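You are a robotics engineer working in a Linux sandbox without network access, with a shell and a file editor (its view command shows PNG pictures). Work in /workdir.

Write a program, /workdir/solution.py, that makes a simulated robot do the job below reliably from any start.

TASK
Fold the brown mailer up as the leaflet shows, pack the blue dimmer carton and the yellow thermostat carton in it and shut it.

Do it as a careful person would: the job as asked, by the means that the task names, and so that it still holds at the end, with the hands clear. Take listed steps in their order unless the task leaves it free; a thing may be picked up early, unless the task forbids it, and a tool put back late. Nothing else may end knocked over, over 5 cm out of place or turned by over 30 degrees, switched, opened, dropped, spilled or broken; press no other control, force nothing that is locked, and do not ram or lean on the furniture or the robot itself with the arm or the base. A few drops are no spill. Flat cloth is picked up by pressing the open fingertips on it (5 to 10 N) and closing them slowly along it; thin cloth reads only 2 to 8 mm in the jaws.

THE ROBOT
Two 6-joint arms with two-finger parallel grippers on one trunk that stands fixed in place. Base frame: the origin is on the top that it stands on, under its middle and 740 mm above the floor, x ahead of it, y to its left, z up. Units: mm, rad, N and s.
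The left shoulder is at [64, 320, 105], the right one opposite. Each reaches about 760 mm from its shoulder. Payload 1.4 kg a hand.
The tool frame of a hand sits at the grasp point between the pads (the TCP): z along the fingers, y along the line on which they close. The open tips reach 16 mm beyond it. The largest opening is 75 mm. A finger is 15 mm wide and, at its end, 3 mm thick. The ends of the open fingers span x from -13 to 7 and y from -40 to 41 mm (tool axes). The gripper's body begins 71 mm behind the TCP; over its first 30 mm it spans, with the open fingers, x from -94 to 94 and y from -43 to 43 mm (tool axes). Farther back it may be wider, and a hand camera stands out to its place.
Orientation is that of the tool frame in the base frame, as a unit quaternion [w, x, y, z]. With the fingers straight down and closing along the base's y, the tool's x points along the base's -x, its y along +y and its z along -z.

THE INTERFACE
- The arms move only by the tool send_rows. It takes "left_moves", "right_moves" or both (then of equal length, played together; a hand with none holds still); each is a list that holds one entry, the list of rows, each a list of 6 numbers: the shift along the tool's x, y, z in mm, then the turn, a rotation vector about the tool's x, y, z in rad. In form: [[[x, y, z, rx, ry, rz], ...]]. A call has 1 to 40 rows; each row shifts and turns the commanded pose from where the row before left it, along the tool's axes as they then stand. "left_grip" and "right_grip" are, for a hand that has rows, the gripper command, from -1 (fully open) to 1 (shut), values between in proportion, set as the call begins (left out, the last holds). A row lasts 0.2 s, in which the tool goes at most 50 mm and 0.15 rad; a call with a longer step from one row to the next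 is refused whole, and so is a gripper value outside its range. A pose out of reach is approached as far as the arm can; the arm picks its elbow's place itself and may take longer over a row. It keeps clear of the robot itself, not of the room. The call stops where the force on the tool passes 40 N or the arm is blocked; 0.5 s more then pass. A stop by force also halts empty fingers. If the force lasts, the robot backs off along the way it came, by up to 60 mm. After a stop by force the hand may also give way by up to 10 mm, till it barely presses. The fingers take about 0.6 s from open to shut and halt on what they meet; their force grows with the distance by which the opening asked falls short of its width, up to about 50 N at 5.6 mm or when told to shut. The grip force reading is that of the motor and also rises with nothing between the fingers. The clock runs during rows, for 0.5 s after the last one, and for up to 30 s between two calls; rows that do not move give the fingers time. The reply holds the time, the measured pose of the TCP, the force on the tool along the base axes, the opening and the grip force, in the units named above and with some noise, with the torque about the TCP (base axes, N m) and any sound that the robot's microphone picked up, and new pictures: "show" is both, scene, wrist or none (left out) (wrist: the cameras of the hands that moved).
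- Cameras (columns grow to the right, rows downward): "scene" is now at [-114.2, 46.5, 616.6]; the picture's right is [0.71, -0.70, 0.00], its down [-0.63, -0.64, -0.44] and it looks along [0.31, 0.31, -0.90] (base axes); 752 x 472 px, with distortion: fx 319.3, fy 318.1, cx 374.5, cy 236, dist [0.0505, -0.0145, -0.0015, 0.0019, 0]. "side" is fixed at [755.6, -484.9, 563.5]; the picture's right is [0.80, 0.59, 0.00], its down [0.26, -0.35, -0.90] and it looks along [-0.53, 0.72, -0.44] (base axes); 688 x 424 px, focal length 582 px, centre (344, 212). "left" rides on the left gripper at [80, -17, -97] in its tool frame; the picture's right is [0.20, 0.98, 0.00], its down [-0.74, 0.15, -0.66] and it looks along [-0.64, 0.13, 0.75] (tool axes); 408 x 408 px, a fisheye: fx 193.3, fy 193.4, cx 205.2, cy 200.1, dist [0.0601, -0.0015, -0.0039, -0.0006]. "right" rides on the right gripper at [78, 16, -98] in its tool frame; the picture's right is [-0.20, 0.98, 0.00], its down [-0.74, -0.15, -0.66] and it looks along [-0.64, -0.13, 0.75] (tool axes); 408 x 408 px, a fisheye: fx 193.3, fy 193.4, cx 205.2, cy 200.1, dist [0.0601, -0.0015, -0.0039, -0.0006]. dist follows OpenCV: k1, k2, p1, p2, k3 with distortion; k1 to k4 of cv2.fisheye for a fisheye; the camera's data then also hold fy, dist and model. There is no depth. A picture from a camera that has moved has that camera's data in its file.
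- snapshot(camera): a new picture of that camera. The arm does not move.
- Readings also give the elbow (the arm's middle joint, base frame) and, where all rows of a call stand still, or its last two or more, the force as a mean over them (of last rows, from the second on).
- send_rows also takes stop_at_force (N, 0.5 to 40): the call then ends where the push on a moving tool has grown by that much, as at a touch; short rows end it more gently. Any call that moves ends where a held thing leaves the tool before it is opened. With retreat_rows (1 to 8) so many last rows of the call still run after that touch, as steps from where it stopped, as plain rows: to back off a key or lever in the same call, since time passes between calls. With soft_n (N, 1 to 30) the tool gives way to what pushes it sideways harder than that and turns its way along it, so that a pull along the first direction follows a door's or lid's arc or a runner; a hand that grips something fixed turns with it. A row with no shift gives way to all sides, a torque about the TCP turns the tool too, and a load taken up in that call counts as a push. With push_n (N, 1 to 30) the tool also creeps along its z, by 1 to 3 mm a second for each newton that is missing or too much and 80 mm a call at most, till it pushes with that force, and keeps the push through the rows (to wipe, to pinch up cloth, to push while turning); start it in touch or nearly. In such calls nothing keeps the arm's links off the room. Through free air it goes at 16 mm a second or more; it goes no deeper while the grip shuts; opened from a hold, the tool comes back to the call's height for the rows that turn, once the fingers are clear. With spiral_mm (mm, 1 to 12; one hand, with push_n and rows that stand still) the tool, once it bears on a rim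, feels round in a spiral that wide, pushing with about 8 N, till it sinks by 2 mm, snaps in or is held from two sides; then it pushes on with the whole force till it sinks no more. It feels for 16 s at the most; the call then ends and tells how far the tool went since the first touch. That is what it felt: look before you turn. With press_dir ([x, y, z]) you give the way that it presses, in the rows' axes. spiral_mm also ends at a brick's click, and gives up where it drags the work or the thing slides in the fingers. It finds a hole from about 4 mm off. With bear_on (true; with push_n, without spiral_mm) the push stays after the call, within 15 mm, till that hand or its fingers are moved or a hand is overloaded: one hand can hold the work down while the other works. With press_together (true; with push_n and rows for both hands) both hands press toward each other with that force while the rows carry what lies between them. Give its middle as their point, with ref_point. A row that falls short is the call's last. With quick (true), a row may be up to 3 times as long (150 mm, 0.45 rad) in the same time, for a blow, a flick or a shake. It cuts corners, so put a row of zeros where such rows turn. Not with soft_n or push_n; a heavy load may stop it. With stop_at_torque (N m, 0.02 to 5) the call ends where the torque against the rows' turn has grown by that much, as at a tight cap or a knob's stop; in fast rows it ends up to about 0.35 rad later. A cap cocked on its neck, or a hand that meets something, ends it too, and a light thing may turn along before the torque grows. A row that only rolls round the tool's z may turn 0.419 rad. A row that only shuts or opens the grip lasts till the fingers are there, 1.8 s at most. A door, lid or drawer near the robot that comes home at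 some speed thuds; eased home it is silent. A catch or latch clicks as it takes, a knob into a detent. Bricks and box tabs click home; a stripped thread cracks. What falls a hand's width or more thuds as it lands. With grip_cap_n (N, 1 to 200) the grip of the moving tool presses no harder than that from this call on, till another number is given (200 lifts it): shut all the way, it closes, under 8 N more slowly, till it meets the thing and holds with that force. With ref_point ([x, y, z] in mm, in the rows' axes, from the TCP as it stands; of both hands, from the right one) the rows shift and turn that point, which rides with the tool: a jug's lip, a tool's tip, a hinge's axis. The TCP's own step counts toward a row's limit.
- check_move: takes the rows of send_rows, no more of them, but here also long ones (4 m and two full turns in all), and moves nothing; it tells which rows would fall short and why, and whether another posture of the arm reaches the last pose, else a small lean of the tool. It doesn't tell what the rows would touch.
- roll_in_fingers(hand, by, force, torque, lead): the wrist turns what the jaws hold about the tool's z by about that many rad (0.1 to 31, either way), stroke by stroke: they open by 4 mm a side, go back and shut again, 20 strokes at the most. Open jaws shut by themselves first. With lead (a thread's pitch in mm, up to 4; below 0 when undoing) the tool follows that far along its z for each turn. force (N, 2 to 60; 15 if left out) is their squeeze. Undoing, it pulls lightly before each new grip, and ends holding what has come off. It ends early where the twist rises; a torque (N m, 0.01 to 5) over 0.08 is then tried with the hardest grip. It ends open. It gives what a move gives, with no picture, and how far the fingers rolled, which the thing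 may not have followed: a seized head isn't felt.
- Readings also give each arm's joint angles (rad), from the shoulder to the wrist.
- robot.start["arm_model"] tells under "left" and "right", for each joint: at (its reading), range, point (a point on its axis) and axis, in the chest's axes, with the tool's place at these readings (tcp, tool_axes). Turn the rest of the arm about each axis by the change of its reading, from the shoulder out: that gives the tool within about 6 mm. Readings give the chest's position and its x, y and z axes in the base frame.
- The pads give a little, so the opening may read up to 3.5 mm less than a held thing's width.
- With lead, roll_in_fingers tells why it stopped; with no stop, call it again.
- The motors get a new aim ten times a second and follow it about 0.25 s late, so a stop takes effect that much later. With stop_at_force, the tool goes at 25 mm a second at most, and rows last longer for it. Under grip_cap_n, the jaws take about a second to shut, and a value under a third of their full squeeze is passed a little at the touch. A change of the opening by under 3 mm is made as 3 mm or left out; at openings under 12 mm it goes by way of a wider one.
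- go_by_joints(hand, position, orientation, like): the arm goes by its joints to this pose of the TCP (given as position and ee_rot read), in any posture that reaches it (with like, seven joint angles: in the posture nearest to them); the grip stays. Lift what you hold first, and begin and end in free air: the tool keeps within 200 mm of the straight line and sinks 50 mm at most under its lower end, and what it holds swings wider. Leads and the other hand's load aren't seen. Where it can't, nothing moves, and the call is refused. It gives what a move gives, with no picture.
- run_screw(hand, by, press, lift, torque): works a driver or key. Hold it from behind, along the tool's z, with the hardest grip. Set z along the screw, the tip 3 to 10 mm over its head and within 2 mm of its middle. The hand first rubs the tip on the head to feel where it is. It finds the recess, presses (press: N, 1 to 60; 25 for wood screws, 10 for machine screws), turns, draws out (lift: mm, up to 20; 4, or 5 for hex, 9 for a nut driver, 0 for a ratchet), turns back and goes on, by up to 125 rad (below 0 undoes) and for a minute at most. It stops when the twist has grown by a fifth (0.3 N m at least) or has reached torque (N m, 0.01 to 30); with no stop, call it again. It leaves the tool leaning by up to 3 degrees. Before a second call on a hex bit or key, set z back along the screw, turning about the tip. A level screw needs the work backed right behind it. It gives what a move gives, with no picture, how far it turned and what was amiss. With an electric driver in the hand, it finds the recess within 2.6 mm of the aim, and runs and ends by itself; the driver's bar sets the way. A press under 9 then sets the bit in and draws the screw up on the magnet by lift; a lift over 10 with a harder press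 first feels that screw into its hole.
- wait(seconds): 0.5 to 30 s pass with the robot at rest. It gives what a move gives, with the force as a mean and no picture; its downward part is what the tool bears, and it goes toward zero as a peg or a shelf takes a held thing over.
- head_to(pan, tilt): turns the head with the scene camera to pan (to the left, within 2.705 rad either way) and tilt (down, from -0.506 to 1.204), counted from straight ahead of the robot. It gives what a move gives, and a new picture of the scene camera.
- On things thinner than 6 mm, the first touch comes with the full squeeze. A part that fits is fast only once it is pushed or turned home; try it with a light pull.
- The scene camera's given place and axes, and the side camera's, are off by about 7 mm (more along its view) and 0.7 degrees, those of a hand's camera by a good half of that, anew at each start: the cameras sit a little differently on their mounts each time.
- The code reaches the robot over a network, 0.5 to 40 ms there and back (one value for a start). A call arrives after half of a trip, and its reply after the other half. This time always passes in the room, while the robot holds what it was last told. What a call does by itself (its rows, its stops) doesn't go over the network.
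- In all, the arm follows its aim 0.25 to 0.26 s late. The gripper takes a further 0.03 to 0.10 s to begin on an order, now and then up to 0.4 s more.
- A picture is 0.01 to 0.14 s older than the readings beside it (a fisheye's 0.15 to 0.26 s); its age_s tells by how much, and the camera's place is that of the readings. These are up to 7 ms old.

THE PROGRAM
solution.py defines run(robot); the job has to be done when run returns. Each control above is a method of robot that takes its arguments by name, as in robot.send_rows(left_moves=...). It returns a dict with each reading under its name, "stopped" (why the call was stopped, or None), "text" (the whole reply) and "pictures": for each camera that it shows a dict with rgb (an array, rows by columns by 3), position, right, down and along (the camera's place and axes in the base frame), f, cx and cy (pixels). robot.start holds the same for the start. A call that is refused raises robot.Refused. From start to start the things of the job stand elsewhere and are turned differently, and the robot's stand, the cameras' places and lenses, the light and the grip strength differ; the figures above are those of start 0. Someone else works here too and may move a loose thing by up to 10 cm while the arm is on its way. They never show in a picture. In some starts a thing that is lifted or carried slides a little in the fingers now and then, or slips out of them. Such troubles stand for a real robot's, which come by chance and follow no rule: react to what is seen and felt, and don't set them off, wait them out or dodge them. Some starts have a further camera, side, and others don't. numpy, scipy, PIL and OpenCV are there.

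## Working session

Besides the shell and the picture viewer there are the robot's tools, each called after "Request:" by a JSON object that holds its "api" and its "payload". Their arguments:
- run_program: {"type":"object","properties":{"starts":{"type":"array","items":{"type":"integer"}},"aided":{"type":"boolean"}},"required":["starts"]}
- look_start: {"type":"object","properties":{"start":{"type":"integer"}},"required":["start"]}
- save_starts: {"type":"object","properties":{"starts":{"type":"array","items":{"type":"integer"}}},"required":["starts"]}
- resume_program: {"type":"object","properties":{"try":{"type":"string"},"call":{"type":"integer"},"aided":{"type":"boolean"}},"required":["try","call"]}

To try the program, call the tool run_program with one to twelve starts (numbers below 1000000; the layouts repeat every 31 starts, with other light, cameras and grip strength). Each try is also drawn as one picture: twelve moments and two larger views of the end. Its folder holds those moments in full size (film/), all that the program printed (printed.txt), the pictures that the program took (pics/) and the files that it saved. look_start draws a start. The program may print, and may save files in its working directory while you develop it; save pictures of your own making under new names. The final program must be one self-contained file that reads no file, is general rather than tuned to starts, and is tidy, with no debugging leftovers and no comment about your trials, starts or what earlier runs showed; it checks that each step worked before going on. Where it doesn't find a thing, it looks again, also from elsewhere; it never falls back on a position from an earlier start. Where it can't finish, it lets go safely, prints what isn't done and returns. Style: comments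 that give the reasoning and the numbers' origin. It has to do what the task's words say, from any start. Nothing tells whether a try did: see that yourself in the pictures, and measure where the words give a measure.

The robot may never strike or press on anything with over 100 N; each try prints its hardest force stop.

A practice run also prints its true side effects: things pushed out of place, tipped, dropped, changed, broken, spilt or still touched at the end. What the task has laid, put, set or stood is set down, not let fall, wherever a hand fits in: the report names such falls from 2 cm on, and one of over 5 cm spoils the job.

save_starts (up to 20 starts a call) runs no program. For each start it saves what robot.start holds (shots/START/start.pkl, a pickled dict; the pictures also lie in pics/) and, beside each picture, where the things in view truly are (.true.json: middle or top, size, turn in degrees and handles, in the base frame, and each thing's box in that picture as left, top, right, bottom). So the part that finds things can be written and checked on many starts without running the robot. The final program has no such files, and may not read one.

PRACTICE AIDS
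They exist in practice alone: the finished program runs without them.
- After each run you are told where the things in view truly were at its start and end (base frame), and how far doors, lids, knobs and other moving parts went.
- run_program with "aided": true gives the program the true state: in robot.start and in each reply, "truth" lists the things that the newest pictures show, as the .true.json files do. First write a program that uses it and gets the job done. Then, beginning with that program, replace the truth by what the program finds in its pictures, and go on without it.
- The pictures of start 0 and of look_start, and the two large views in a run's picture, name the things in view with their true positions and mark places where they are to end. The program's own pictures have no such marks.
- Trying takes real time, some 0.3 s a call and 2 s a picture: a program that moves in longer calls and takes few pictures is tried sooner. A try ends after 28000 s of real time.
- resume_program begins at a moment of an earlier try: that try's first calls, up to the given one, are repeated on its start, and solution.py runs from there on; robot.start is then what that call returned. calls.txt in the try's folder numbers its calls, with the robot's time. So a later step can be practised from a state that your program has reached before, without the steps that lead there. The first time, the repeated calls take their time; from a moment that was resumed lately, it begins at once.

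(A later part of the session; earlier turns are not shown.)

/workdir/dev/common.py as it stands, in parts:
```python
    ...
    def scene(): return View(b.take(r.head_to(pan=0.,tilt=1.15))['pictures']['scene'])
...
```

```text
truly, at the end (base frame, mm): brown mailer middle [315.0, 15.0, 2.0], turned -88.0 degrees; blue dimmer carton middle [313.0, -15.0, 14.0], turned -178.0 degrees; brown mailer inside top [319.0, 15.0, 3.0], turned -88.0 degrees; yellow thermostat carton middle [313.0, 52.0, 12.0], turned 3.0 degrees; order board middle [205.0, 614.0, 4.0], turned -28.0 degrees; brown mailer left wall top middle [312.0, 105.0, 65.0], turned to 81.5 degrees (shut 90.0, open 0.0); brown mailer left front ear middle [279.0, 104.0, 32.0], turned to 89.5 degrees (shut 90.0, open 0.0); brown mailer left outer wall middle [312.0, 109.0, 33.0], turned to 89.6 degrees (shut 90.0, open 0.0); brown mailer left inner wall middle [312.0, 102.0, 35.0], turned to 97.8 degrees (shut 90.0, open 0.0); brown mailer left back ear middle [344.0, 106.0, 31.0], turned to 89.5 degrees (shut 90.0, open 0.0); brown mailer left lid wing middle [313.0, 93.0, 39.0], turned to 101.0 degrees (shut 90.0, open 0.0); brown mailer right wall top middle [318.0, -75.0, 65.0], turned to 84.1 degrees (shut 90.0, open 0.0); brown mailer right outer wall middle [318.0, -78.0, 33.0], turned to 89.6 degrees (shut 90.0, open 0.0); brown mailer right inner wall middle [318.0, -71.0, 34.0], turned to 95.2 degrees (shut 90.0, open 0.0); brown mailer right lid wing middle [318.0, -61.0, 39.0], turned to 103.0 degrees (shut 90.0, open 0.0); brown mailer right back ear middle [350.0, -74.0, 31.0], turned to 89.5 degrees (shut 90.0, open 0.0)
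truly, parts that move: brown mailer right front ear turns from 90 (shut) to 0 (open) degrees: -0 at the start, -68 to 149.7 on the way, 89.5 at the end; brown mailer right outer wall turns from 90 (shut) to 0 (open) degrees: -0 at the start, -0 to 90.4 on the way, 89.6 at the end; brown mailer right wall top turns from 90 (shut) to 0 (open) degrees: 0 at the start, -2.8 to 106.8 on the way, 84.1 at the end; brown mailer right inner wall turns from 90 (shut) to 0 (open) degrees: 0 at the start, 0 to 108 on the way, 95.2 at the end; brown mailer front wall turns from 90 (shut) to 0 (open) degrees: 0 at the start, 0 to 159.9 on the way, 89.3 at the end; brown mailer right back ear turns from 90 (shut) to 0 (open) degrees: 0 at the start, -74.8 to 148.4 on the way, 89.5 at the end; brown mailer back wall turns from 90 (shut) to 0 (open) degrees: -0 at the start, -0 to 161.6 on the way, 91.1 at the end; brown mailer left front ear turns from 90 (shut) to 0 (open) degrees: -0 at the start, -74.2 to 153.9 on the way, 89.5 at the end
The mailer is folded, packed and shut.

start 211: the program ran to its end; ended at 1215 s after 512 calls; force stops 0; side effects: none; picture: runs/098_start211/film.png
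truly, at the start (base frame, mm): brown mailer middle [231.0, 165.0, 2.0], turned 88.0 degrees; blue dimmer carton middle [104.0, 461.0, 19.0], turned 91.0 degrees; brown mailer inside top [227.0, 165.0, 3.0], turned 88.0 degrees; yellow thermostat carton middle [14.0, 459.0, 17.0], turned 91.0 degrees; brown mailer right front ear middle [324.0, 278.0, 2.0], turned to -0.0 degrees (shut 90.0, open 0.0); brown mailer front wall middle [322.0, 162.0, 2.0], turned to 0.0 degrees (shut 90.0, open 0.0); brown mailer right outer wall middle [236.0, 290.0, 2.0], turned to -0.0 degrees (shut 90.0, open 0.0); brown mailer right wall top middle [237.0, 325.0, 2.0], turned to 0.0 degrees (shut 90.0, open 0.0); brown mailer right inner wall middle [238.0, 359.0, 2.0], turned to 0.0 degrees (shut 90.0, open 0.0); brown mailer right back ear middle [146.0, 284.0, 2.0], turned to 0.0 degrees (shut 90.0, open 0.0); brown mailer left front ear middle [317.0, 46.0, 2.0], turned to -0.0 degrees (shut 90.0, open 0.0); brown mailer back wall middle [141.0, 168.0, 2.0], turned to -0.0 degrees (shut 90.0, open 0.0); brown mailer left outer wall middle [227.0, 40.0, 2.0], turned to -0.0 degrees (shut 90.0, open 0.0); brown mailer left inner wall middle [225.0, -29.0, 2.0], turned to 0.0 degrees (shut 90.0, open 0.0); brown mailer left wall top middle [226.0, 5.0, 2.0], turned to 0.0 degrees (shut 90.0, open 0.0); brown mailer right lid wing middle [55.0, 276.0, 2.0], turned to 0.0 degrees (shut 90.0, open 0.0)
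truly, at the end (base frame, mm): brown mailer middle [267.0, 14.0, 2.0], turned -87.0 degrees; blue dimmer carton middle [271.0, -14.0, 14.0], turned 3.0 degrees; brown mailer inside top [271.0, 15.0, 3.0], turned -87.0 degrees; yellow thermostat carton middle [271.0, 53.0, 12.0], turned 2.0 degrees; order board middle [61.0, 460.0, 4.0], turned 91.0 degrees; brown mailer left wall top middle [263.0, 105.0, 65.0], turned to 82.2 degrees (shut 90.0, open 0.0); brown mailer left outer wall middle [263.0, 108.0, 33.0], turned to 89.6 degrees (shut 90.0, open 0.0); brown mailer left front ear middle [230.0, 103.0, 32.0], turned to 89.5 degrees (shut 90.0, open 0.0); brown mailer left inner wall middle [263.0, 101.0, 34.0], turned to 97.0 degrees (shut 90.0, open 0.0); brown mailer left back ear middle [295.0, 106.0, 31.0], turned to 89.5 degrees (shut 90.0, open 0.0); brown mailer left lid wing middle [264.0, 92.0, 39.0], turned to 100.9 degrees (shut 90.0, open 0.0); brown mailer right wall top middle [272.0, -76.0, 65.0], turned to 84.9 degrees (shut 90.0, open 0.0); brown mailer right front ear middle [239.0, -77.0, 32.0], turned to 89.5 degrees (shut 90.0, open 0.0); brown mailer right outer wall middle [272.0, -79.0, 33.0], turned to 89.6 degrees (shut 90.0, open 0.0); brown mailer right inner wall middle [272.0, -72.0, 34.0], turned to 94.4 degrees (shut 90.0, open 0.0); brown mailer right back ear middle [304.0, -74.0, 31.0], turned to 89.5 degrees (shut 90.0, open 0.0)
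truly, parts that move: brown mailer right front ear turns from 90 (shut) to 0 (open) degrees: -0 at the start, -68.7 to 149 on the way, 89.5 at the end; brown mailer front wall turns from 90 (shut) to 0 (open) degrees: 0 at the start, 0 to 159.1 on the way, 89.3 at the end; brown mailer right outer wall turns from 90 (shut) to 0 (open) degrees: -0 at the start, -1.9 to 90.4 on the way, 89.6 at the end; brown mailer right wall top turns from 90 (shut) to 0 (open) degrees: 0 at the start, -1 to 122.9 on the way, 84.9 at the end; brown mailer right inner wall turns from 90 (shut) to 0 (open) degrees: 0 at the start, 0 to 105.5 on the way, 94.4 at the end; brown mailer right back ear turns from 90 (shut) to 0 (open) degrees: 0 at the start, -73 to 147.7 on the way, 89.5 at the end; brown mailer left front ear turns from 90 (shut) to 0 (open) degrees: -0 at the start, -71.6 to 151.9 on the way, 89.5 at the end; brown mailer back wall turns from 90 (shut) to 0 (open) degrees: -0 at the start, -0 to 161.2 on the way, 91.1 at the end
The mailer is folded, packed and shut.
```

```bash
cd /workdir && cp solution.py tmp/solution_098.py && cat > tmp/ends.py <<'E'
import cv2,glob,sys,numpy as np
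ims=[]
for d in sorted(glob.glob(f'/workdir/runs/{sys.argv[1]}_*')):
    f=cv2.imread(d+'/film.png'); im=cv2.resize(f[400:600,960:1280][20:150,70:250],(360,260),interpolation=cv2.INTER_CUBIC)
    p=sorted(glob.glob(d+'/pics/*scene.png'))[-1]; im=cv2.resize(cv2.imread(p)[70:280,230:520],(348,252))
    cv2.putText(im,d.split('start')[1],(4,18),0,.6,(0,0,255),2); ims.append(im)
cv2.imwrite('/workdir/tmp/a.png',np.vstack([np.hstack(ims[i:i+4]) for i in range(0,len(ims),4)]))
E
python3 tmp/ends.py 098; head -3 runs/098_start201/calls.txt | cut -c1-300; ls runs/098_start201 runs/098_start201/film
```

```text
1 1.7 s head_to
2 4.1 s head_to
3 5.8 s head_to
runs/098_start201:
calls.txt
film
film.png
pics
printed.txt
solution.py

runs/098_start201/film:
00_0s.png
01_156s.png
02_559s.png
03_867s.png
04_1019s.png
05_1137s.png
06_1218s.png
07_1285s.png
08_1402s.png
09_1468s.png
10_1559s.png
11_1623s.png
```

View /workdir/tmp/a.png

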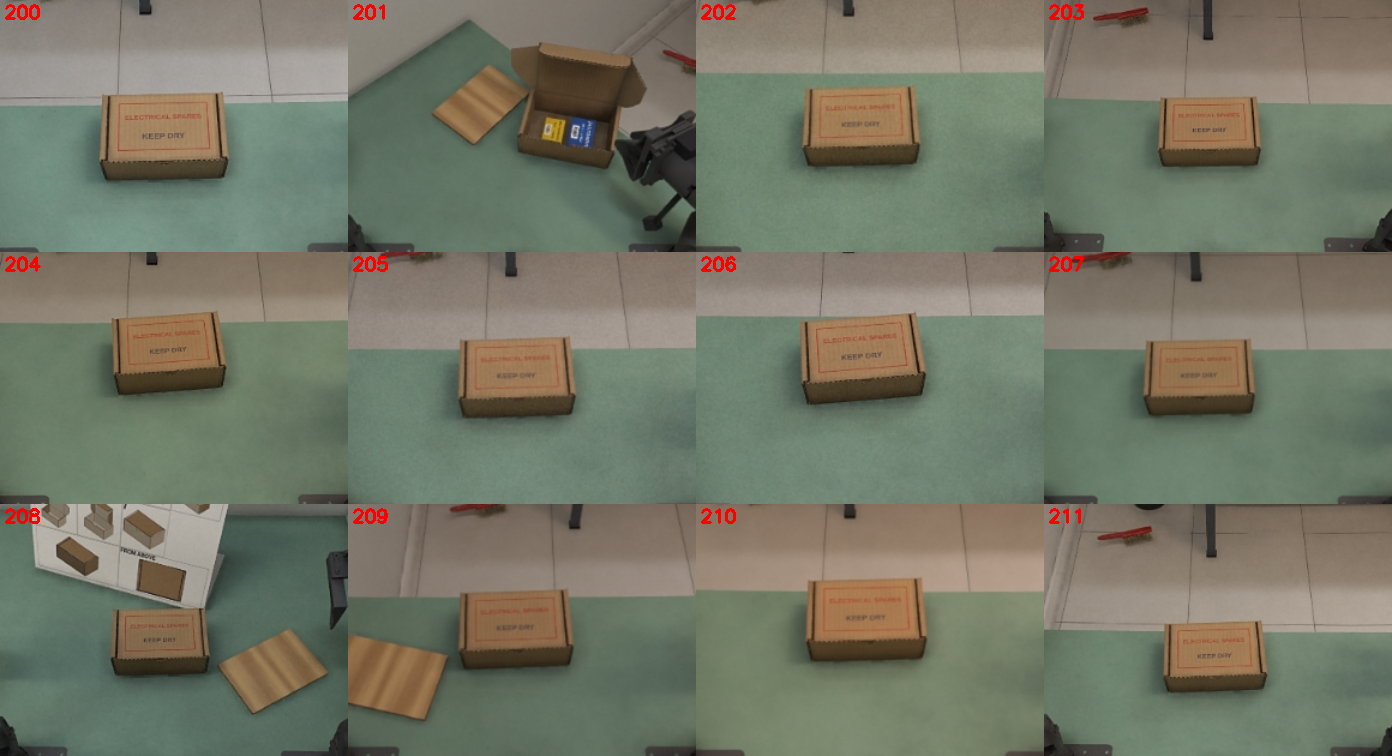

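View /workdir/runs/098_start201/film.png

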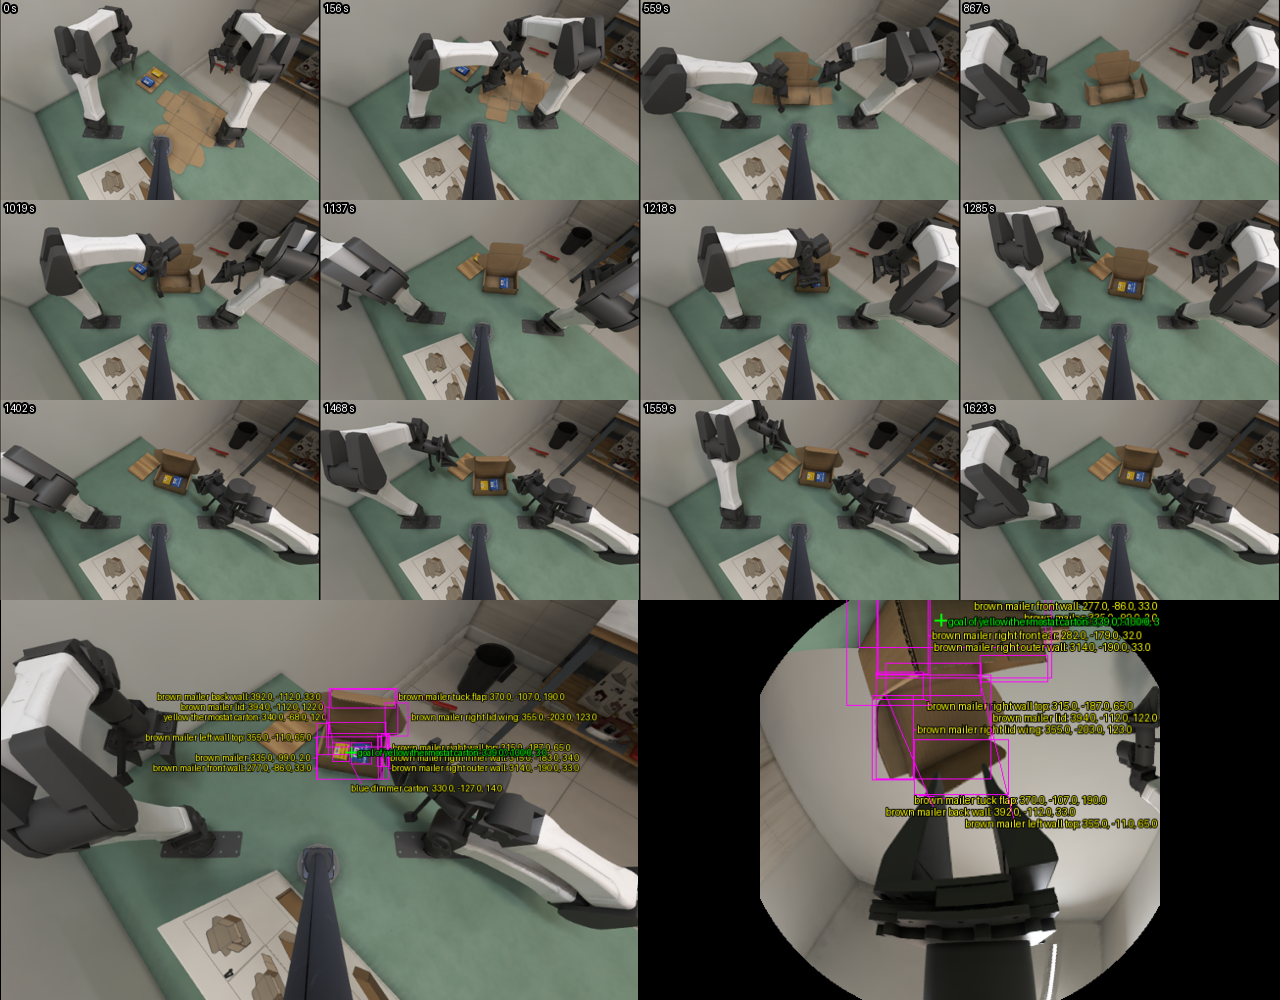

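```bash
cd /workdir && cut -c1-330 runs/097_start139/out.txt | grep -v "^   [0-9]* t[0-9]* seen\|^survey\|^[0-9]*       " | sed -n '/pack the blue dimmer carton #1/,$p' | head -32; cat tmp/t7.py | head -30
```

```text
== 575 t1507 pack the blue dimmer carton #1
   carton blue [363.3 245.2] 283 foot0 w50.0 vs head [ 5.2  4.1 -4.9] [13.3  7.2]
594 t1547 seen [252.  -1.] -80 d0.022 s0.67 e[4.2 0.2] 0.3 f88 b89 t7 w--16(-1) L[-1, 1]
   plan pack the yellow thermostat carton: here 0.63 -> [235.   0. -90.] 0.45 cpu302
603 t1568 seen [240.  -1.] -89 d0.006 s0.68 e[4.1 0.2] -0.1 f88 b90 w--13(-1) L[-1, 1]
== 603 t1568 pack the yellow thermostat carton #1
## the yellow thermostat carton cannot be found
634 t1630 seen [240.  -1.] -89 d0.005 s0.68 e[4.3 0.1] -0.1 f88 b90 w--13(-1) L[-1, 1]
   plan pack the yellow thermostat carton: here 0.59 cpu310
== 634 t1630 pack the yellow thermostat carton #2
## the yellow thermostat carton cannot be found
665 t1690 seen [240.  -1.] -89 d0.005 s0.68 e[4.2 0.2] -0.2 f88 b90 w--13(-1) L[-1, 1]
   plan pack the yellow thermostat carton: here 1.00 -> [250. -40. -90.] 0.45 cpu315
674 t1711 seen [255. -38.] -89 d0.000 s0.79 e[4.5 0.4] 0.7 f88 b90 w--13(-1) L[-1, 1]
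== 674 t1711 pack the yellow thermostat carton #3
   carton yellow [383.2 153.5] 283 foot8 w42.0 vs head [2.  1.1 1.7] [5.2 1.5]
693 t1752 seen [255. -37.] -90 d0.000 s0.74 e[ 5.4 -0.2] 0.2 f88 b91 w--13(-1) L[-1, 1]
   plan fold the wings and the tuck: here inf -> [ 295.  -60. -100.] 1.19 cpu331
702 t1781 seen [292. -58.] -100 d0.000 s0.82 e[4.1 0.2] 0.1 f88 b91 L[-1, 1]
== 702 t1781 fold the wings and the tuck #1
  !! call 708 fold the wings and the tuck: right hand out of reach, approached as far as the arm can: row 2 (row 2: joint 5 at its end (1 is at the shoulder); short by 9.0 mm and 0.017 rad)
  !! call 710 fold the wings and the tuck: right hand out of reach, approached as far as the arm can: row 1 (row 1: joint 5 at its end (1 is at the shoulder); short by 32.0 mm and 0.07 rad)
## a hand fell short of its way
717 t1816 seen [296. -58.] -102 d0.000 s0.83 e[ 5.3 -0.7] 0.1 f88 b91 L[-1, 1]
   plan fold the wings and the tuck: here 1.26 -> [ 325.  -80. -110.] 0.93 cpu343
726 t1843 seen [324. -80.] -110 d0.002 s0.91 e[ 4.3 -0.2] 0.2 f89 b91 L[-1, 1]
== 726 t1843 fold the wings and the tuck #2
  !! call 744 fold the wings and the tuck: right hand out of reach, approached as far as the arm can: row 8 (row 8: joint 2 at its end (1 is at the shoulder); short by 4.0 mm and 0.087 rad)
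  !! call 746 fold the wings and the tuck: right hand out of reach, approached as far as the arm can: row 1 (row 1: joint 2 at its end (1 is at the shoulder); short by 4.0 mm and 0.07 rad)
769 t1950 seen [335. -82.] -111 d0.003 s0.87 e[3.  0.6] 0.2 f89 b92 t67 w+102 w-119 L[-1, 1]
   plan lower the lid: here inf -> [235.   0. -90.] 0.45 cpu351
778 t1975 seen [239.  -7.] -90 d0.000 s0.65 e[4.9 0.4] -0.0 f89 b93 t68 w+119(104) w-119(101) L[-1, 1]
# the refused poses: gaps by the model
import sys,pickle,os,glob; sys.path.insert(0,'/workdir'); os.chdir('/workdir/tmp')
from solution import *
import builtins; print=builtins.print
st=pickle.load(open('../shots/0/start.pkl','rb')); A={n:Arm(n,st) for n in('left','right')}
def parts(q,shoulder):
    p,R=forward(q,shoulder); balls,out=HAND_BALLS[:,:3]@R.T+p,vec(np.cos(q[0]),np.sin(q[0]),0); pivot=shoulder+20*out; elbow=pivot+264*(np.sin(q[1])*out+np.cos(q[1])*UP)
    rods=((shoulder-105*UP,pivot,58),(pivot,elbow,45),(vec(25,0,0),vec(-181,0,612),50))
    G=np.array([to_segment(balls,a,b)-HAND_BALLS[:,3]-r for a,b,r in rods]); i,j=np.unravel_index(G.argmin(),G.shape); return round(G.min()),int(i),int(j)
def gap(off):
    for n,a in A.items(): a.offset=off[n]
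    B=[a.balls(a.joints(a.command)) for a in A.values()]; D=cdist(B[0][:,:3],B[1][:,:3])-B[0][:,3:]-B[1][:,3]; i,j=np.unravel_index(D.argmin(),D.shape); return round(D.min()),int(i),int(j)
for d in sorted(glob.glob(f'../runs/{sys.argv[1]}_*')):
    if not os.path.exists(d+'/log.pkl'): continue
    L=pickle.load(open(d+'/log.pkl','rb')); c=0
    for e0,e in zip(L[1:],L[2:]):
        if not e['cmd'] or 'would meet' not in e0['reply']['text']: continue
        c+=1
        if c>3: break
        for n,a in A.items(): a.read(e['reply']); a.command=e['cmd'][n][0]
        if e['name']!='go_by_joints':
            for n,a in A.items(): a.command=a.reading
        print(d[-7:],e0['n'],e0['tag'][:12],e0['reply']['text'].split('would meet')[1][:32],'read',gap({n:np.zeros(9) for n in A}),'true',gap({n:e['cmd'][n][1] for n in A}),'own',[parts(a.joints(a.command),a.shoulder) for a in A.values()],[(a.command[0].round(),a.joints(a.command).round(2),a.opening) for a in A.values()])
```

```bash
cd /workdir && cmp solution.py tmp/solution_098.py && echo same && wc solution.py && diff -r src tmp/src_098 && echo srcsame && ls runs | tail -15
```

```text
same
  2412  17063 128403 solution.py
srcsame
097_start166
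097_start169
097_start178
098_start200
098_start201
098_start202
098_start203
098_start204
098_start205
098_start206
098_start207
098_start208
098_start209
098_start210
098_start211
```

```bash
cd /workdir && cat src/c_arm*
```

```text
# ------------------------------------------------------------------ moving

MOST_LEAN = 20 * RAD


class Arm:
    """One arm. A `pose` is (fingertip middle, tool axes) as they truly lie in the base frame."""

    def __init__(self, name, start):
        self.name, self.side = name, 1 if name == 'right' else -1
        self.shoulder = vec(60, -300 * self.side, 105)
        self.offset = np.zeros(9)              # true less read: six joint angles, the shoulder's place
        self.load = None                       # the carton that it holds
        self.astray = False                    # whether its command is only roughly known
        self.read(start)
        self.command = self.reading
        view = View(start['pictures'][name])
        p, R = self.reading
        self.given_mount = self.mount = (R.T @ view.R, R.T @ (view.t - p))

    def read(self, reply):
        if self.name + '_position' in reply:
            self.reading = (vec(*reply[self.name + '_position']), from_quat(reply[self.name + '_ee_rot']))
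            self.force = vec(*reply.get(self.name + '_mean force', reply[self.name + '_wrist_force']))
            self.opening, self.posture = reply[self.name + '_gripper_width'], reply[self.name + '_joint angles']

    def joints(self, read=None):
        return inverse(*(read or self.reading), self.shoulder)[0]

    def true_tcp(self, q, offset):
        return forward(q + offset[:6], self.shoulder + offset[6:])

    def pose_at(self, q):
        p, R = self.true_tcp(q, self.offset)
        return p + R @ TIP, R

    def pose(self):
        return self.pose_at(self.joints())

    def aim(self):
        return self.pose_at(self.joints(self.command))

    def solve(self, pose):
        """The joint readings that put the hand at a pose, and their room (rad) to each of the limits;
        200 mm between the hand and the robot's body count as one radian."""
        p, R = pose[0] - pose[1] @ TIP, pose[1]
        q, stretch = inverse(p, R, self.shoulder + self.offset[6:])
        q = q - self.offset[:6]
        return q, np.r_[stretch, self.joint_rooms(q)]

    def nearest(self, pose):
        """The joint readings for a pose. Where the joints lack room for it, the fingertips keep their place and
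        the hand leans as little as will do; that lean (rad) is given too."""
        point, R = pose
        lean, tight = np.zeros(3), False
        for _ in range(7):
            q, rooms = self.solve((point, rot(lean) @ R))
            if rooms.min() > .02 or np.linalg.norm(lean) > MOST_LEAN:
                break
            tight = tight | (rooms <= .02)
            slopes = vec(*(self.solve((point, rot(lean + e) @ R))[1] - rooms for e in np.eye(3) * .01)).T[tight] / .01
            step = np.linalg.solve(slopes.T @ slopes + 1e-3 * np.eye(3), slopes.T @ np.maximum(.03 - rooms[tight], 0))
            lean += step * min(1, .12 / (np.linalg.norm(step) + 1e-9))
        return q, np.linalg.norm(lean) if rooms.min() > .02 else np.inf

    def joint_rooms(self, q):
        out = 20 + np.sin(np.cumsum(q[1:4])) @ (264, 252, 74)           # right over the shoulder, the wrist would swing the arm round
        return np.r_[np.minimum(q - JOINT_LOW, JOINT_HIGH - q), body_gap(q, self.shoulder) / 200, (out - 36) / 200]

    def balls(self, q=None, opening=None):
        q = self.joints() if q is None else q
        balls = arm_balls(q + self.offset[:6], self.shoulder + self.offset[6:], self.opening if opening is None else opening)
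        return np.vstack([balls, [*balls[:4, :3].mean(0), 40]]) if self.load else balls

    def room(self, poses):
        return min(self.solve(pose)[1].min() for pose in poses)

    def loaded(self, pose, force):
        """The pose to command so that the fingertips, at `pose`, press with `force` (N). The joints are
        springs; across the fingers the hand gives 5 mm for each newton, far too much to leave out."""
        q = self.solve(pose)[0]
        tip = self.pose_at(q)[0]
        torque = np.array([(self.pose_at(q + e)[0] - tip) @ force for e in np.eye(6) * 1e-4]) / 1e-4
        bend = torque / JOINT_STIFFNESS
        # An arm that stays much over 100 mm behind its command counts as blocked.
        return self.pose_at(q + bend * min(1, 85 / (np.linalg.norm(self.pose_at(q + bend)[0] - tip) + 1e-9)))

    def camera_at(self, q, offset):
        p, R = self.true_tcp(q, offset)
        return R @ self.mount[0], p + R @ self.mount[1]


def parked(arm, ahead, aside):
    return vec(ahead, -arm.side * aside, 110), tool(10, -arm.side * 30, 180)


def as_balls(things):
    return np.pad(np.vstack([thing.cloud() for thing in things]), ((0, 0), (0, 1)))


def too_long(a, b):
    return np.linalg.norm(b[0] - a[0]) > 48 or np.linalg.norm(rotvec(a[1].T @ b[1])) > .145


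def part_way(a, b, u):
    return a[0] + (b[0] - a[0]) * u, a[1] @ rot(rotvec(a[1].T @ b[1]) * u)


def find_route(arm, first, last, opening, obstacles):
    """Joint angles that lead from first to last clear of the table and of the obstacles (balls), or None.
    The way keeps 20 mm from everything, but for its ends, which may lie nearer."""
    def clearance(q):
        balls = arm.balls(q, opening)
        return min(gap_between(balls, obstacles), (balls[:, 2] - balls[:, 3]).min() - 3), balls[0, :3]

    ends = [clearance(first), clearance(last)]

    def free(a, b):
        steps = np.linspace(0, 1, int(abs(b - a).max() / .05) + 3)[1:]
        for u in steps[np.argsort(abs(steps - .5))]:
            q = a + (b - a) * u
            gap, tip = clearance(q)
            need = min(20, *(least - 3 + .25 * np.linalg.norm(tip - end) for least, end in ends))
            if gap < need or arm.joint_rooms(q).min() < 0 or q[2] < .4:          # under 0.4 the elbow is about to straighten
                return False
        return True

    # Two trees grow from the ends, at random and ever wider, till they meet.
    random, trees = np.random.default_rng(0), ([[first]], [[last]])
    if free(first, last):
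        return [last]
    for k in range(400):
        own, other = trees[k % 2], trees[1 - k % 2]
        q = first + (last - first) * random.random() + random.normal(size=6) * min(.15 + k / 200, .7) * vec(1, 1, 1, 1, .6, .6)
        way = min(own, key=lambda way: abs(way[-1] - q).max())
        q = np.clip(way[-1] + (q - way[-1]) * min(1, .5 / abs(q - way[-1]).max()), JOINT_LOW + .05, JOINT_HIGH - .05)
        if free(way[-1], q):
            own.append(way + [q])
            for rest in sorted(other, key=lambda way: abs(way[-1] - q).max())[:2]:
                if free(q, rest[-1]):
                    way = (own[-1] + rest[::-1])[::1 - k % 2 * 2]
                    short = [first]
                    while len(way) > 1:
                        way = way[next((i for i in range(len(way) - 1, 1, -1) if free(way[0], way[i])), 1):]
                        short.append(way[0])
                    return short[1:]
    return None


class Body:
    """Both arms and the cameras. `things` are what they have to keep clear of; each gives a cloud() of points."""

    rehearses = False

    def __init__(self, robot):
        self.robot, self.things, self.clicks = robot, [], 0
        self.head_shift = np.zeros(6)          # how the head's camera sits off on its mount
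        self.last_look = None                  # is called once, when the hands have travelled and are about to touch
        self.left, self.right = self.arms = [Arm(name, robot.start) for name in ('left', 'right')]

    def take(self, reply):
        for arm in self.arms:
            arm.read(reply)
        self.clicks += (reply.get('heard') or '').count('click')
        return reply

    def other(self, arm):
        return self.left if arm is self.right else self.right

    def balls(self):
        return np.vstack([arm.balls() for arm in self.arms])

    def wait(self, seconds):
        self.take(self.robot.wait(seconds=seconds))

    def move(self, paths, step=25, rest=1, grip=None, **options):
        """Take each arm of `paths` straight through its poses, at `step` mm a row, then stand for `rest` rows."""
        check, self.last_look = self.last_look, None
        if check:
            check()
        paths = {arm: list(p) if isinstance(p, list) else [p] for arm, p in paths.items()}
        legs = max(1, *map(len, paths.values()))
        paths = {arm: ([arm.aim()] + p + (p[-1:] or [arm.aim()]) * legs) for arm, p in paths.items()}
        track = {arm: [] for arm in paths}
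        for k in range(legs):
            n = max(max(np.linalg.norm(p[k + 1][0] - p[k][0]) / step,
                        np.linalg.norm(rotvec(p[k][1].T @ p[k + 1][1])) / .11) for p in paths.values())
            for arm, p in paths.items():
                for u in np.linspace(0, 1, max(1, int(np.ceil(n))) + 1)[1:]:
                    q, lean = arm.nearest(part_way(p[k], p[k + 1], u))
                    if lean > MOST_LEAN and (u == 1 or not track[arm]):
                        raise Trouble(f'the {arm.name} hand cannot reach {p[k + 1][0].round()}')
                    track[arm].append(q if lean <= MOST_LEAN else track[arm][-1])
        self.send(track, rest, grip or {}, options)

    def travel(self, arm, pose, opening):
        """Take an arm through free air to a pose, round whatever is in the way. An opening of None keeps the grip."""
        q, (goal, lean) = arm.joints(arm.command), arm.nearest(pose)
        things, balls = as_balls(self.things), arm.balls()
        apart_now = (cdist(things[:, :3], balls[:, :3]) - balls[:, 3]).min(1) > 25
        for heeded in (things, things[apart_now]):                       # if need be, it may brush what it already stands against
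            obstacles = np.vstack([self.other(arm).balls() + (0, 0, 0, 12), heeded])
            if route := lean < MOST_LEAN and find_route(arm, q, goal, max(opening or 0, arm.opening), obstacles):
                break
        else:
            raise Trouble(f'the {arm.name} hand has no way to {pose[0].round()}')
        track = []
        for corner in route:
            fine = q + (corner - q) * np.linspace(0, 1, 9)[:, None]
            ends = [forward(angles, arm.shoulder) for angles in fine]
            rows = 8 * max(max(np.linalg.norm(b - a) / 30, np.linalg.norm(rotvec(A.T @ B)) / .12)
                           for (a, A), (b, B) in zip(ends, ends[1:]))
            track += list(q + (corner - q) * np.linspace(0, 1, int(rows) + 2)[1:, None])
            q = corner
        self.send({arm: track}, 1, {} if opening is None else {arm: opening}, {})

    def send(self, track, rest, grip, options):
        for arm, width in grip.items():
            options[arm.name + '_grip'] = float(np.clip(1 - width / 37.5, -1, 1))
        self.play({arm: [forward(q, arm.shoulder) for q in angles + angles[-1:] * rest] for arm, angles in track.items()}, options)

    def anchor(self, arm):
        """Rows count on from the commanded pose, which a stop leaves up to 20 mm and 6 degrees from the one that is read.
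        Only go_by_joints sets it outright."""
        with suppress(self.robot.Refused):
            reply = self.robot.go_by_joints(hand=arm.name, position=arm.command[0].tolist(),
                                            orientation=to_quat(arm.command[1]).tolist(), like=list(arm.posture))
            arm.astray = bool(self.take(reply)['stopped'])

    def play(self, track, options, tries=5):
        """Send poses, as the arms read them, as rows."""
        if not tries:
            raise Trouble('a hand does not get on')
        for arm in track:
            if arm.astray:
                self.anchor(arm)
        track, k = {arm: [arm.command] + poses for arm, poses in track.items()}, 1
        while k < len(next(iter(track.values()))):
            if any(too_long(*poses[k - 1:k + 1]) for poses in track.values()):
                for poses in track.values():
                    poses.insert(k, part_way(*poses[k - 1:k + 1], .5))
            else:
                k += 1
        for first in range(1, k, 40):
            for arm, poses in track.items():
                rows = []
                for p, R in poses[first:first + 40]:
                    p0, R0 = arm.command
                    rows.append(np.r_[R0.T @ (p - p0), rotvec(R0.T @ R)].round(6).tolist())
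                    arm.command = (p, R)
                options[arm.name + '_moves'] = [rows]
            try:
                reply = self.take(self.robot.send_rows(**options))
            except self.robot.Refused as refusal:
                reply = {'stopped': str(refusal)}
            if reply['stopped']:
                meant = {arm: track.get(arm) or [arm.command] * k for arm in self.arms}
                for arm in self.arms:                                     # a stop unloads both arms
                    arm.command, arm.astray = arm.reading, True
                # Card that slides between the fingers counts as lost, though it is meant to slide: take up the push and go on.
                slid = re.search(r'row (\d+).*left the tool', reply['stopped'])
                if not slid or any(arm.load for arm in self.arms):
                    raise Trouble(reply['stopped'])
                row = min(first + int(slid[1]) - 1, k - 1)
                return self.play({arm: [part_way(arm.reading, poses[row], u) for u in (.3, .6, .85)] + poses[row:]
                                  for arm, poses in meant.items()}, options, tries - 1)
            if 'out of reach' in reply['text']:                           # a row that only grazes a limit is left out
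                short = re.search(r'row (\d+): .*short by ([\d.]+) mm', reply['text'])
                row = first + int(short[1]) - 1 if short else k
                for arm, poses in track.items():
                    arm.command, arm.astray = poses[row - 1] if short else arm.reading, True
                if not short or float(short[2]) > 15:
                    raise Trouble('a hand fell short of its way')
                return self.play({arm: poses[row + 2:] for arm, poses in track.items()}, options, tries - 1)

    def holds(self, arm, least=.8):
        """Shut jaws read 0 when they are empty, and 1.9 on one layer of card."""
        return arm.opening > least

    def where(self, arm, expected):
        return arm.pose()[0]

    def touch(self, poses, known=True):
        """Lower hands till they bear on what should lie right under them at `poses`. Where its height is known, correct
        the arms' heights by it: pictures fix the height only to 4 mm, more than the card is thick."""
        def lowered(by):
            return {arm: (p - by * UP, R) for arm, (p, R) in poses.items()}

        self.move(lowered(-8), step=12, rest=0)
        for depth in (10, 16):
            self.move(lowered(depth), step=5, rest=2)
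            # A free hand rests within 2 mm of its aim; 4.5 mm above it, it presses with about 5 N.
            landed = [arm for arm in poses if arm.pose()[0][2] - arm.aim()[0][2] > 4.5]
            if len(landed) == len(poses):
                break
        for arm in landed if known else ():
            arm.offset[8] -= arm.pose()[0][2] - poses[arm][0][2]
        return landed

    def head_view(self, pan=0):
        """A new picture of the head's camera, nearly as far down as it looks."""
        reply = self.take(self.robot.head_to(pan=float(pan), tilt=1.15))
        view = View(reply['pictures']['scene'], np.vstack([self.balls(), MAST, FEET]))
        view.R, view.t = remounted(view.given, self.head_shift)
        return view

    def hand_view(self, arm):
        """A new picture of a hand's camera, placed by the calibrated arm."""
        view = View(self.robot.snapshot(camera=arm.name)['pictures'][arm.name])
        view.R, view.t = arm.camera_at(arm.joints(), arm.offset)
        return view
```

```bash
cd /workdir && cat runs/098_start201/printed.txt | cut -c1-220 | head -60; ls runs/098_start201; tail -40 runs/098_start201/calls.txt | cut -c1-260
```

```text
Backing off: a hand fell short of its way
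Once more: fold the wings and the tuck
Backing off: a hand does not get on
Backing off: the right hand has no way to [ 230. -400.  110.]
Once more: fold the wings and the tuck
Backing off: the right hand has no way to [ 230. -400.  110.]
Backing off: the right hand has no way to [ 200. -470.  110.]
Backing off: the right hand has no way to [ 230. -400.  110.]
Backing off: the right hand has no way to [ 200. -470.  110.]
Backing off: the right hand has no way to [ 277. -197.  142.]
Backing off: the right hand has no way to [ 230. -400.  110.]
Once more: fold the wings and the tuck
Backing off: the right hand has no way to [ 230. -400.  110.]
Backing off: the right hand has no way to [ 200. -470.  110.]
Backing off: the right hand has no way to [ 310. -236.  142.]
Backing off: the right hand has no way to [ 230. -400.  110.]
Once more: fold the wings and the tuck
Backing off: the right hand has no way to [ 308. -234.  142.]
Backing off: the right hand has no way to [ 230. -400.  110.]
Backing off: could not fold the wings and the tuck
Not done: fold the wings and the tuck; lower the lid; tuck the lid in; press the lid shut
calls.txt
film
film.png
pics
printed.txt
solution.py
553 1467.3 s send_rows
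554 1468.3 s head_to
555 1470.4 s send_rows
556 1471.7 s send_rows
557 1477.1 s send_rows
558 1478.5 s send_rows
559 1480.0 s send_rows
560 1484.2 s send_rows
561 1489.3 s head_to
562 1507.9 s send_rows
563 1508.9 s head_to
564 1510.5 s send_rows
565 1512.3 s send_rows
566 1514.8 s send_rows
567 1516.0 s send_rows
568 1517.3 s send_rows
569 1522.1 s send_rows
570 1523.5 s send_rows
571 1525.2 s send_rows
572 1526.2 s head_to
573 1538.6 s send_rows
574 1544.0 s head_to
575 1558.4 s send_rows
576 1559.4 s head_to
577 1561.5 s send_rows
578 1562.8 s send_rows
579 1568.6 s send_rows
580 1570.0 s send_rows
581 1571.5 s send_rows
582 1576.5 s send_rows
583 1581.9 s head_to
584 1599.0 s send_rows
585 1600.0 s head_to
586 1602.0 s send_rows
587 1603.8 s send_rows
588 1609.3 s send_rows
589 1610.6 s send_rows
590 1612.2 s send_rows
591 1617.2 s send_rows
592 1622.5 s head_to
```

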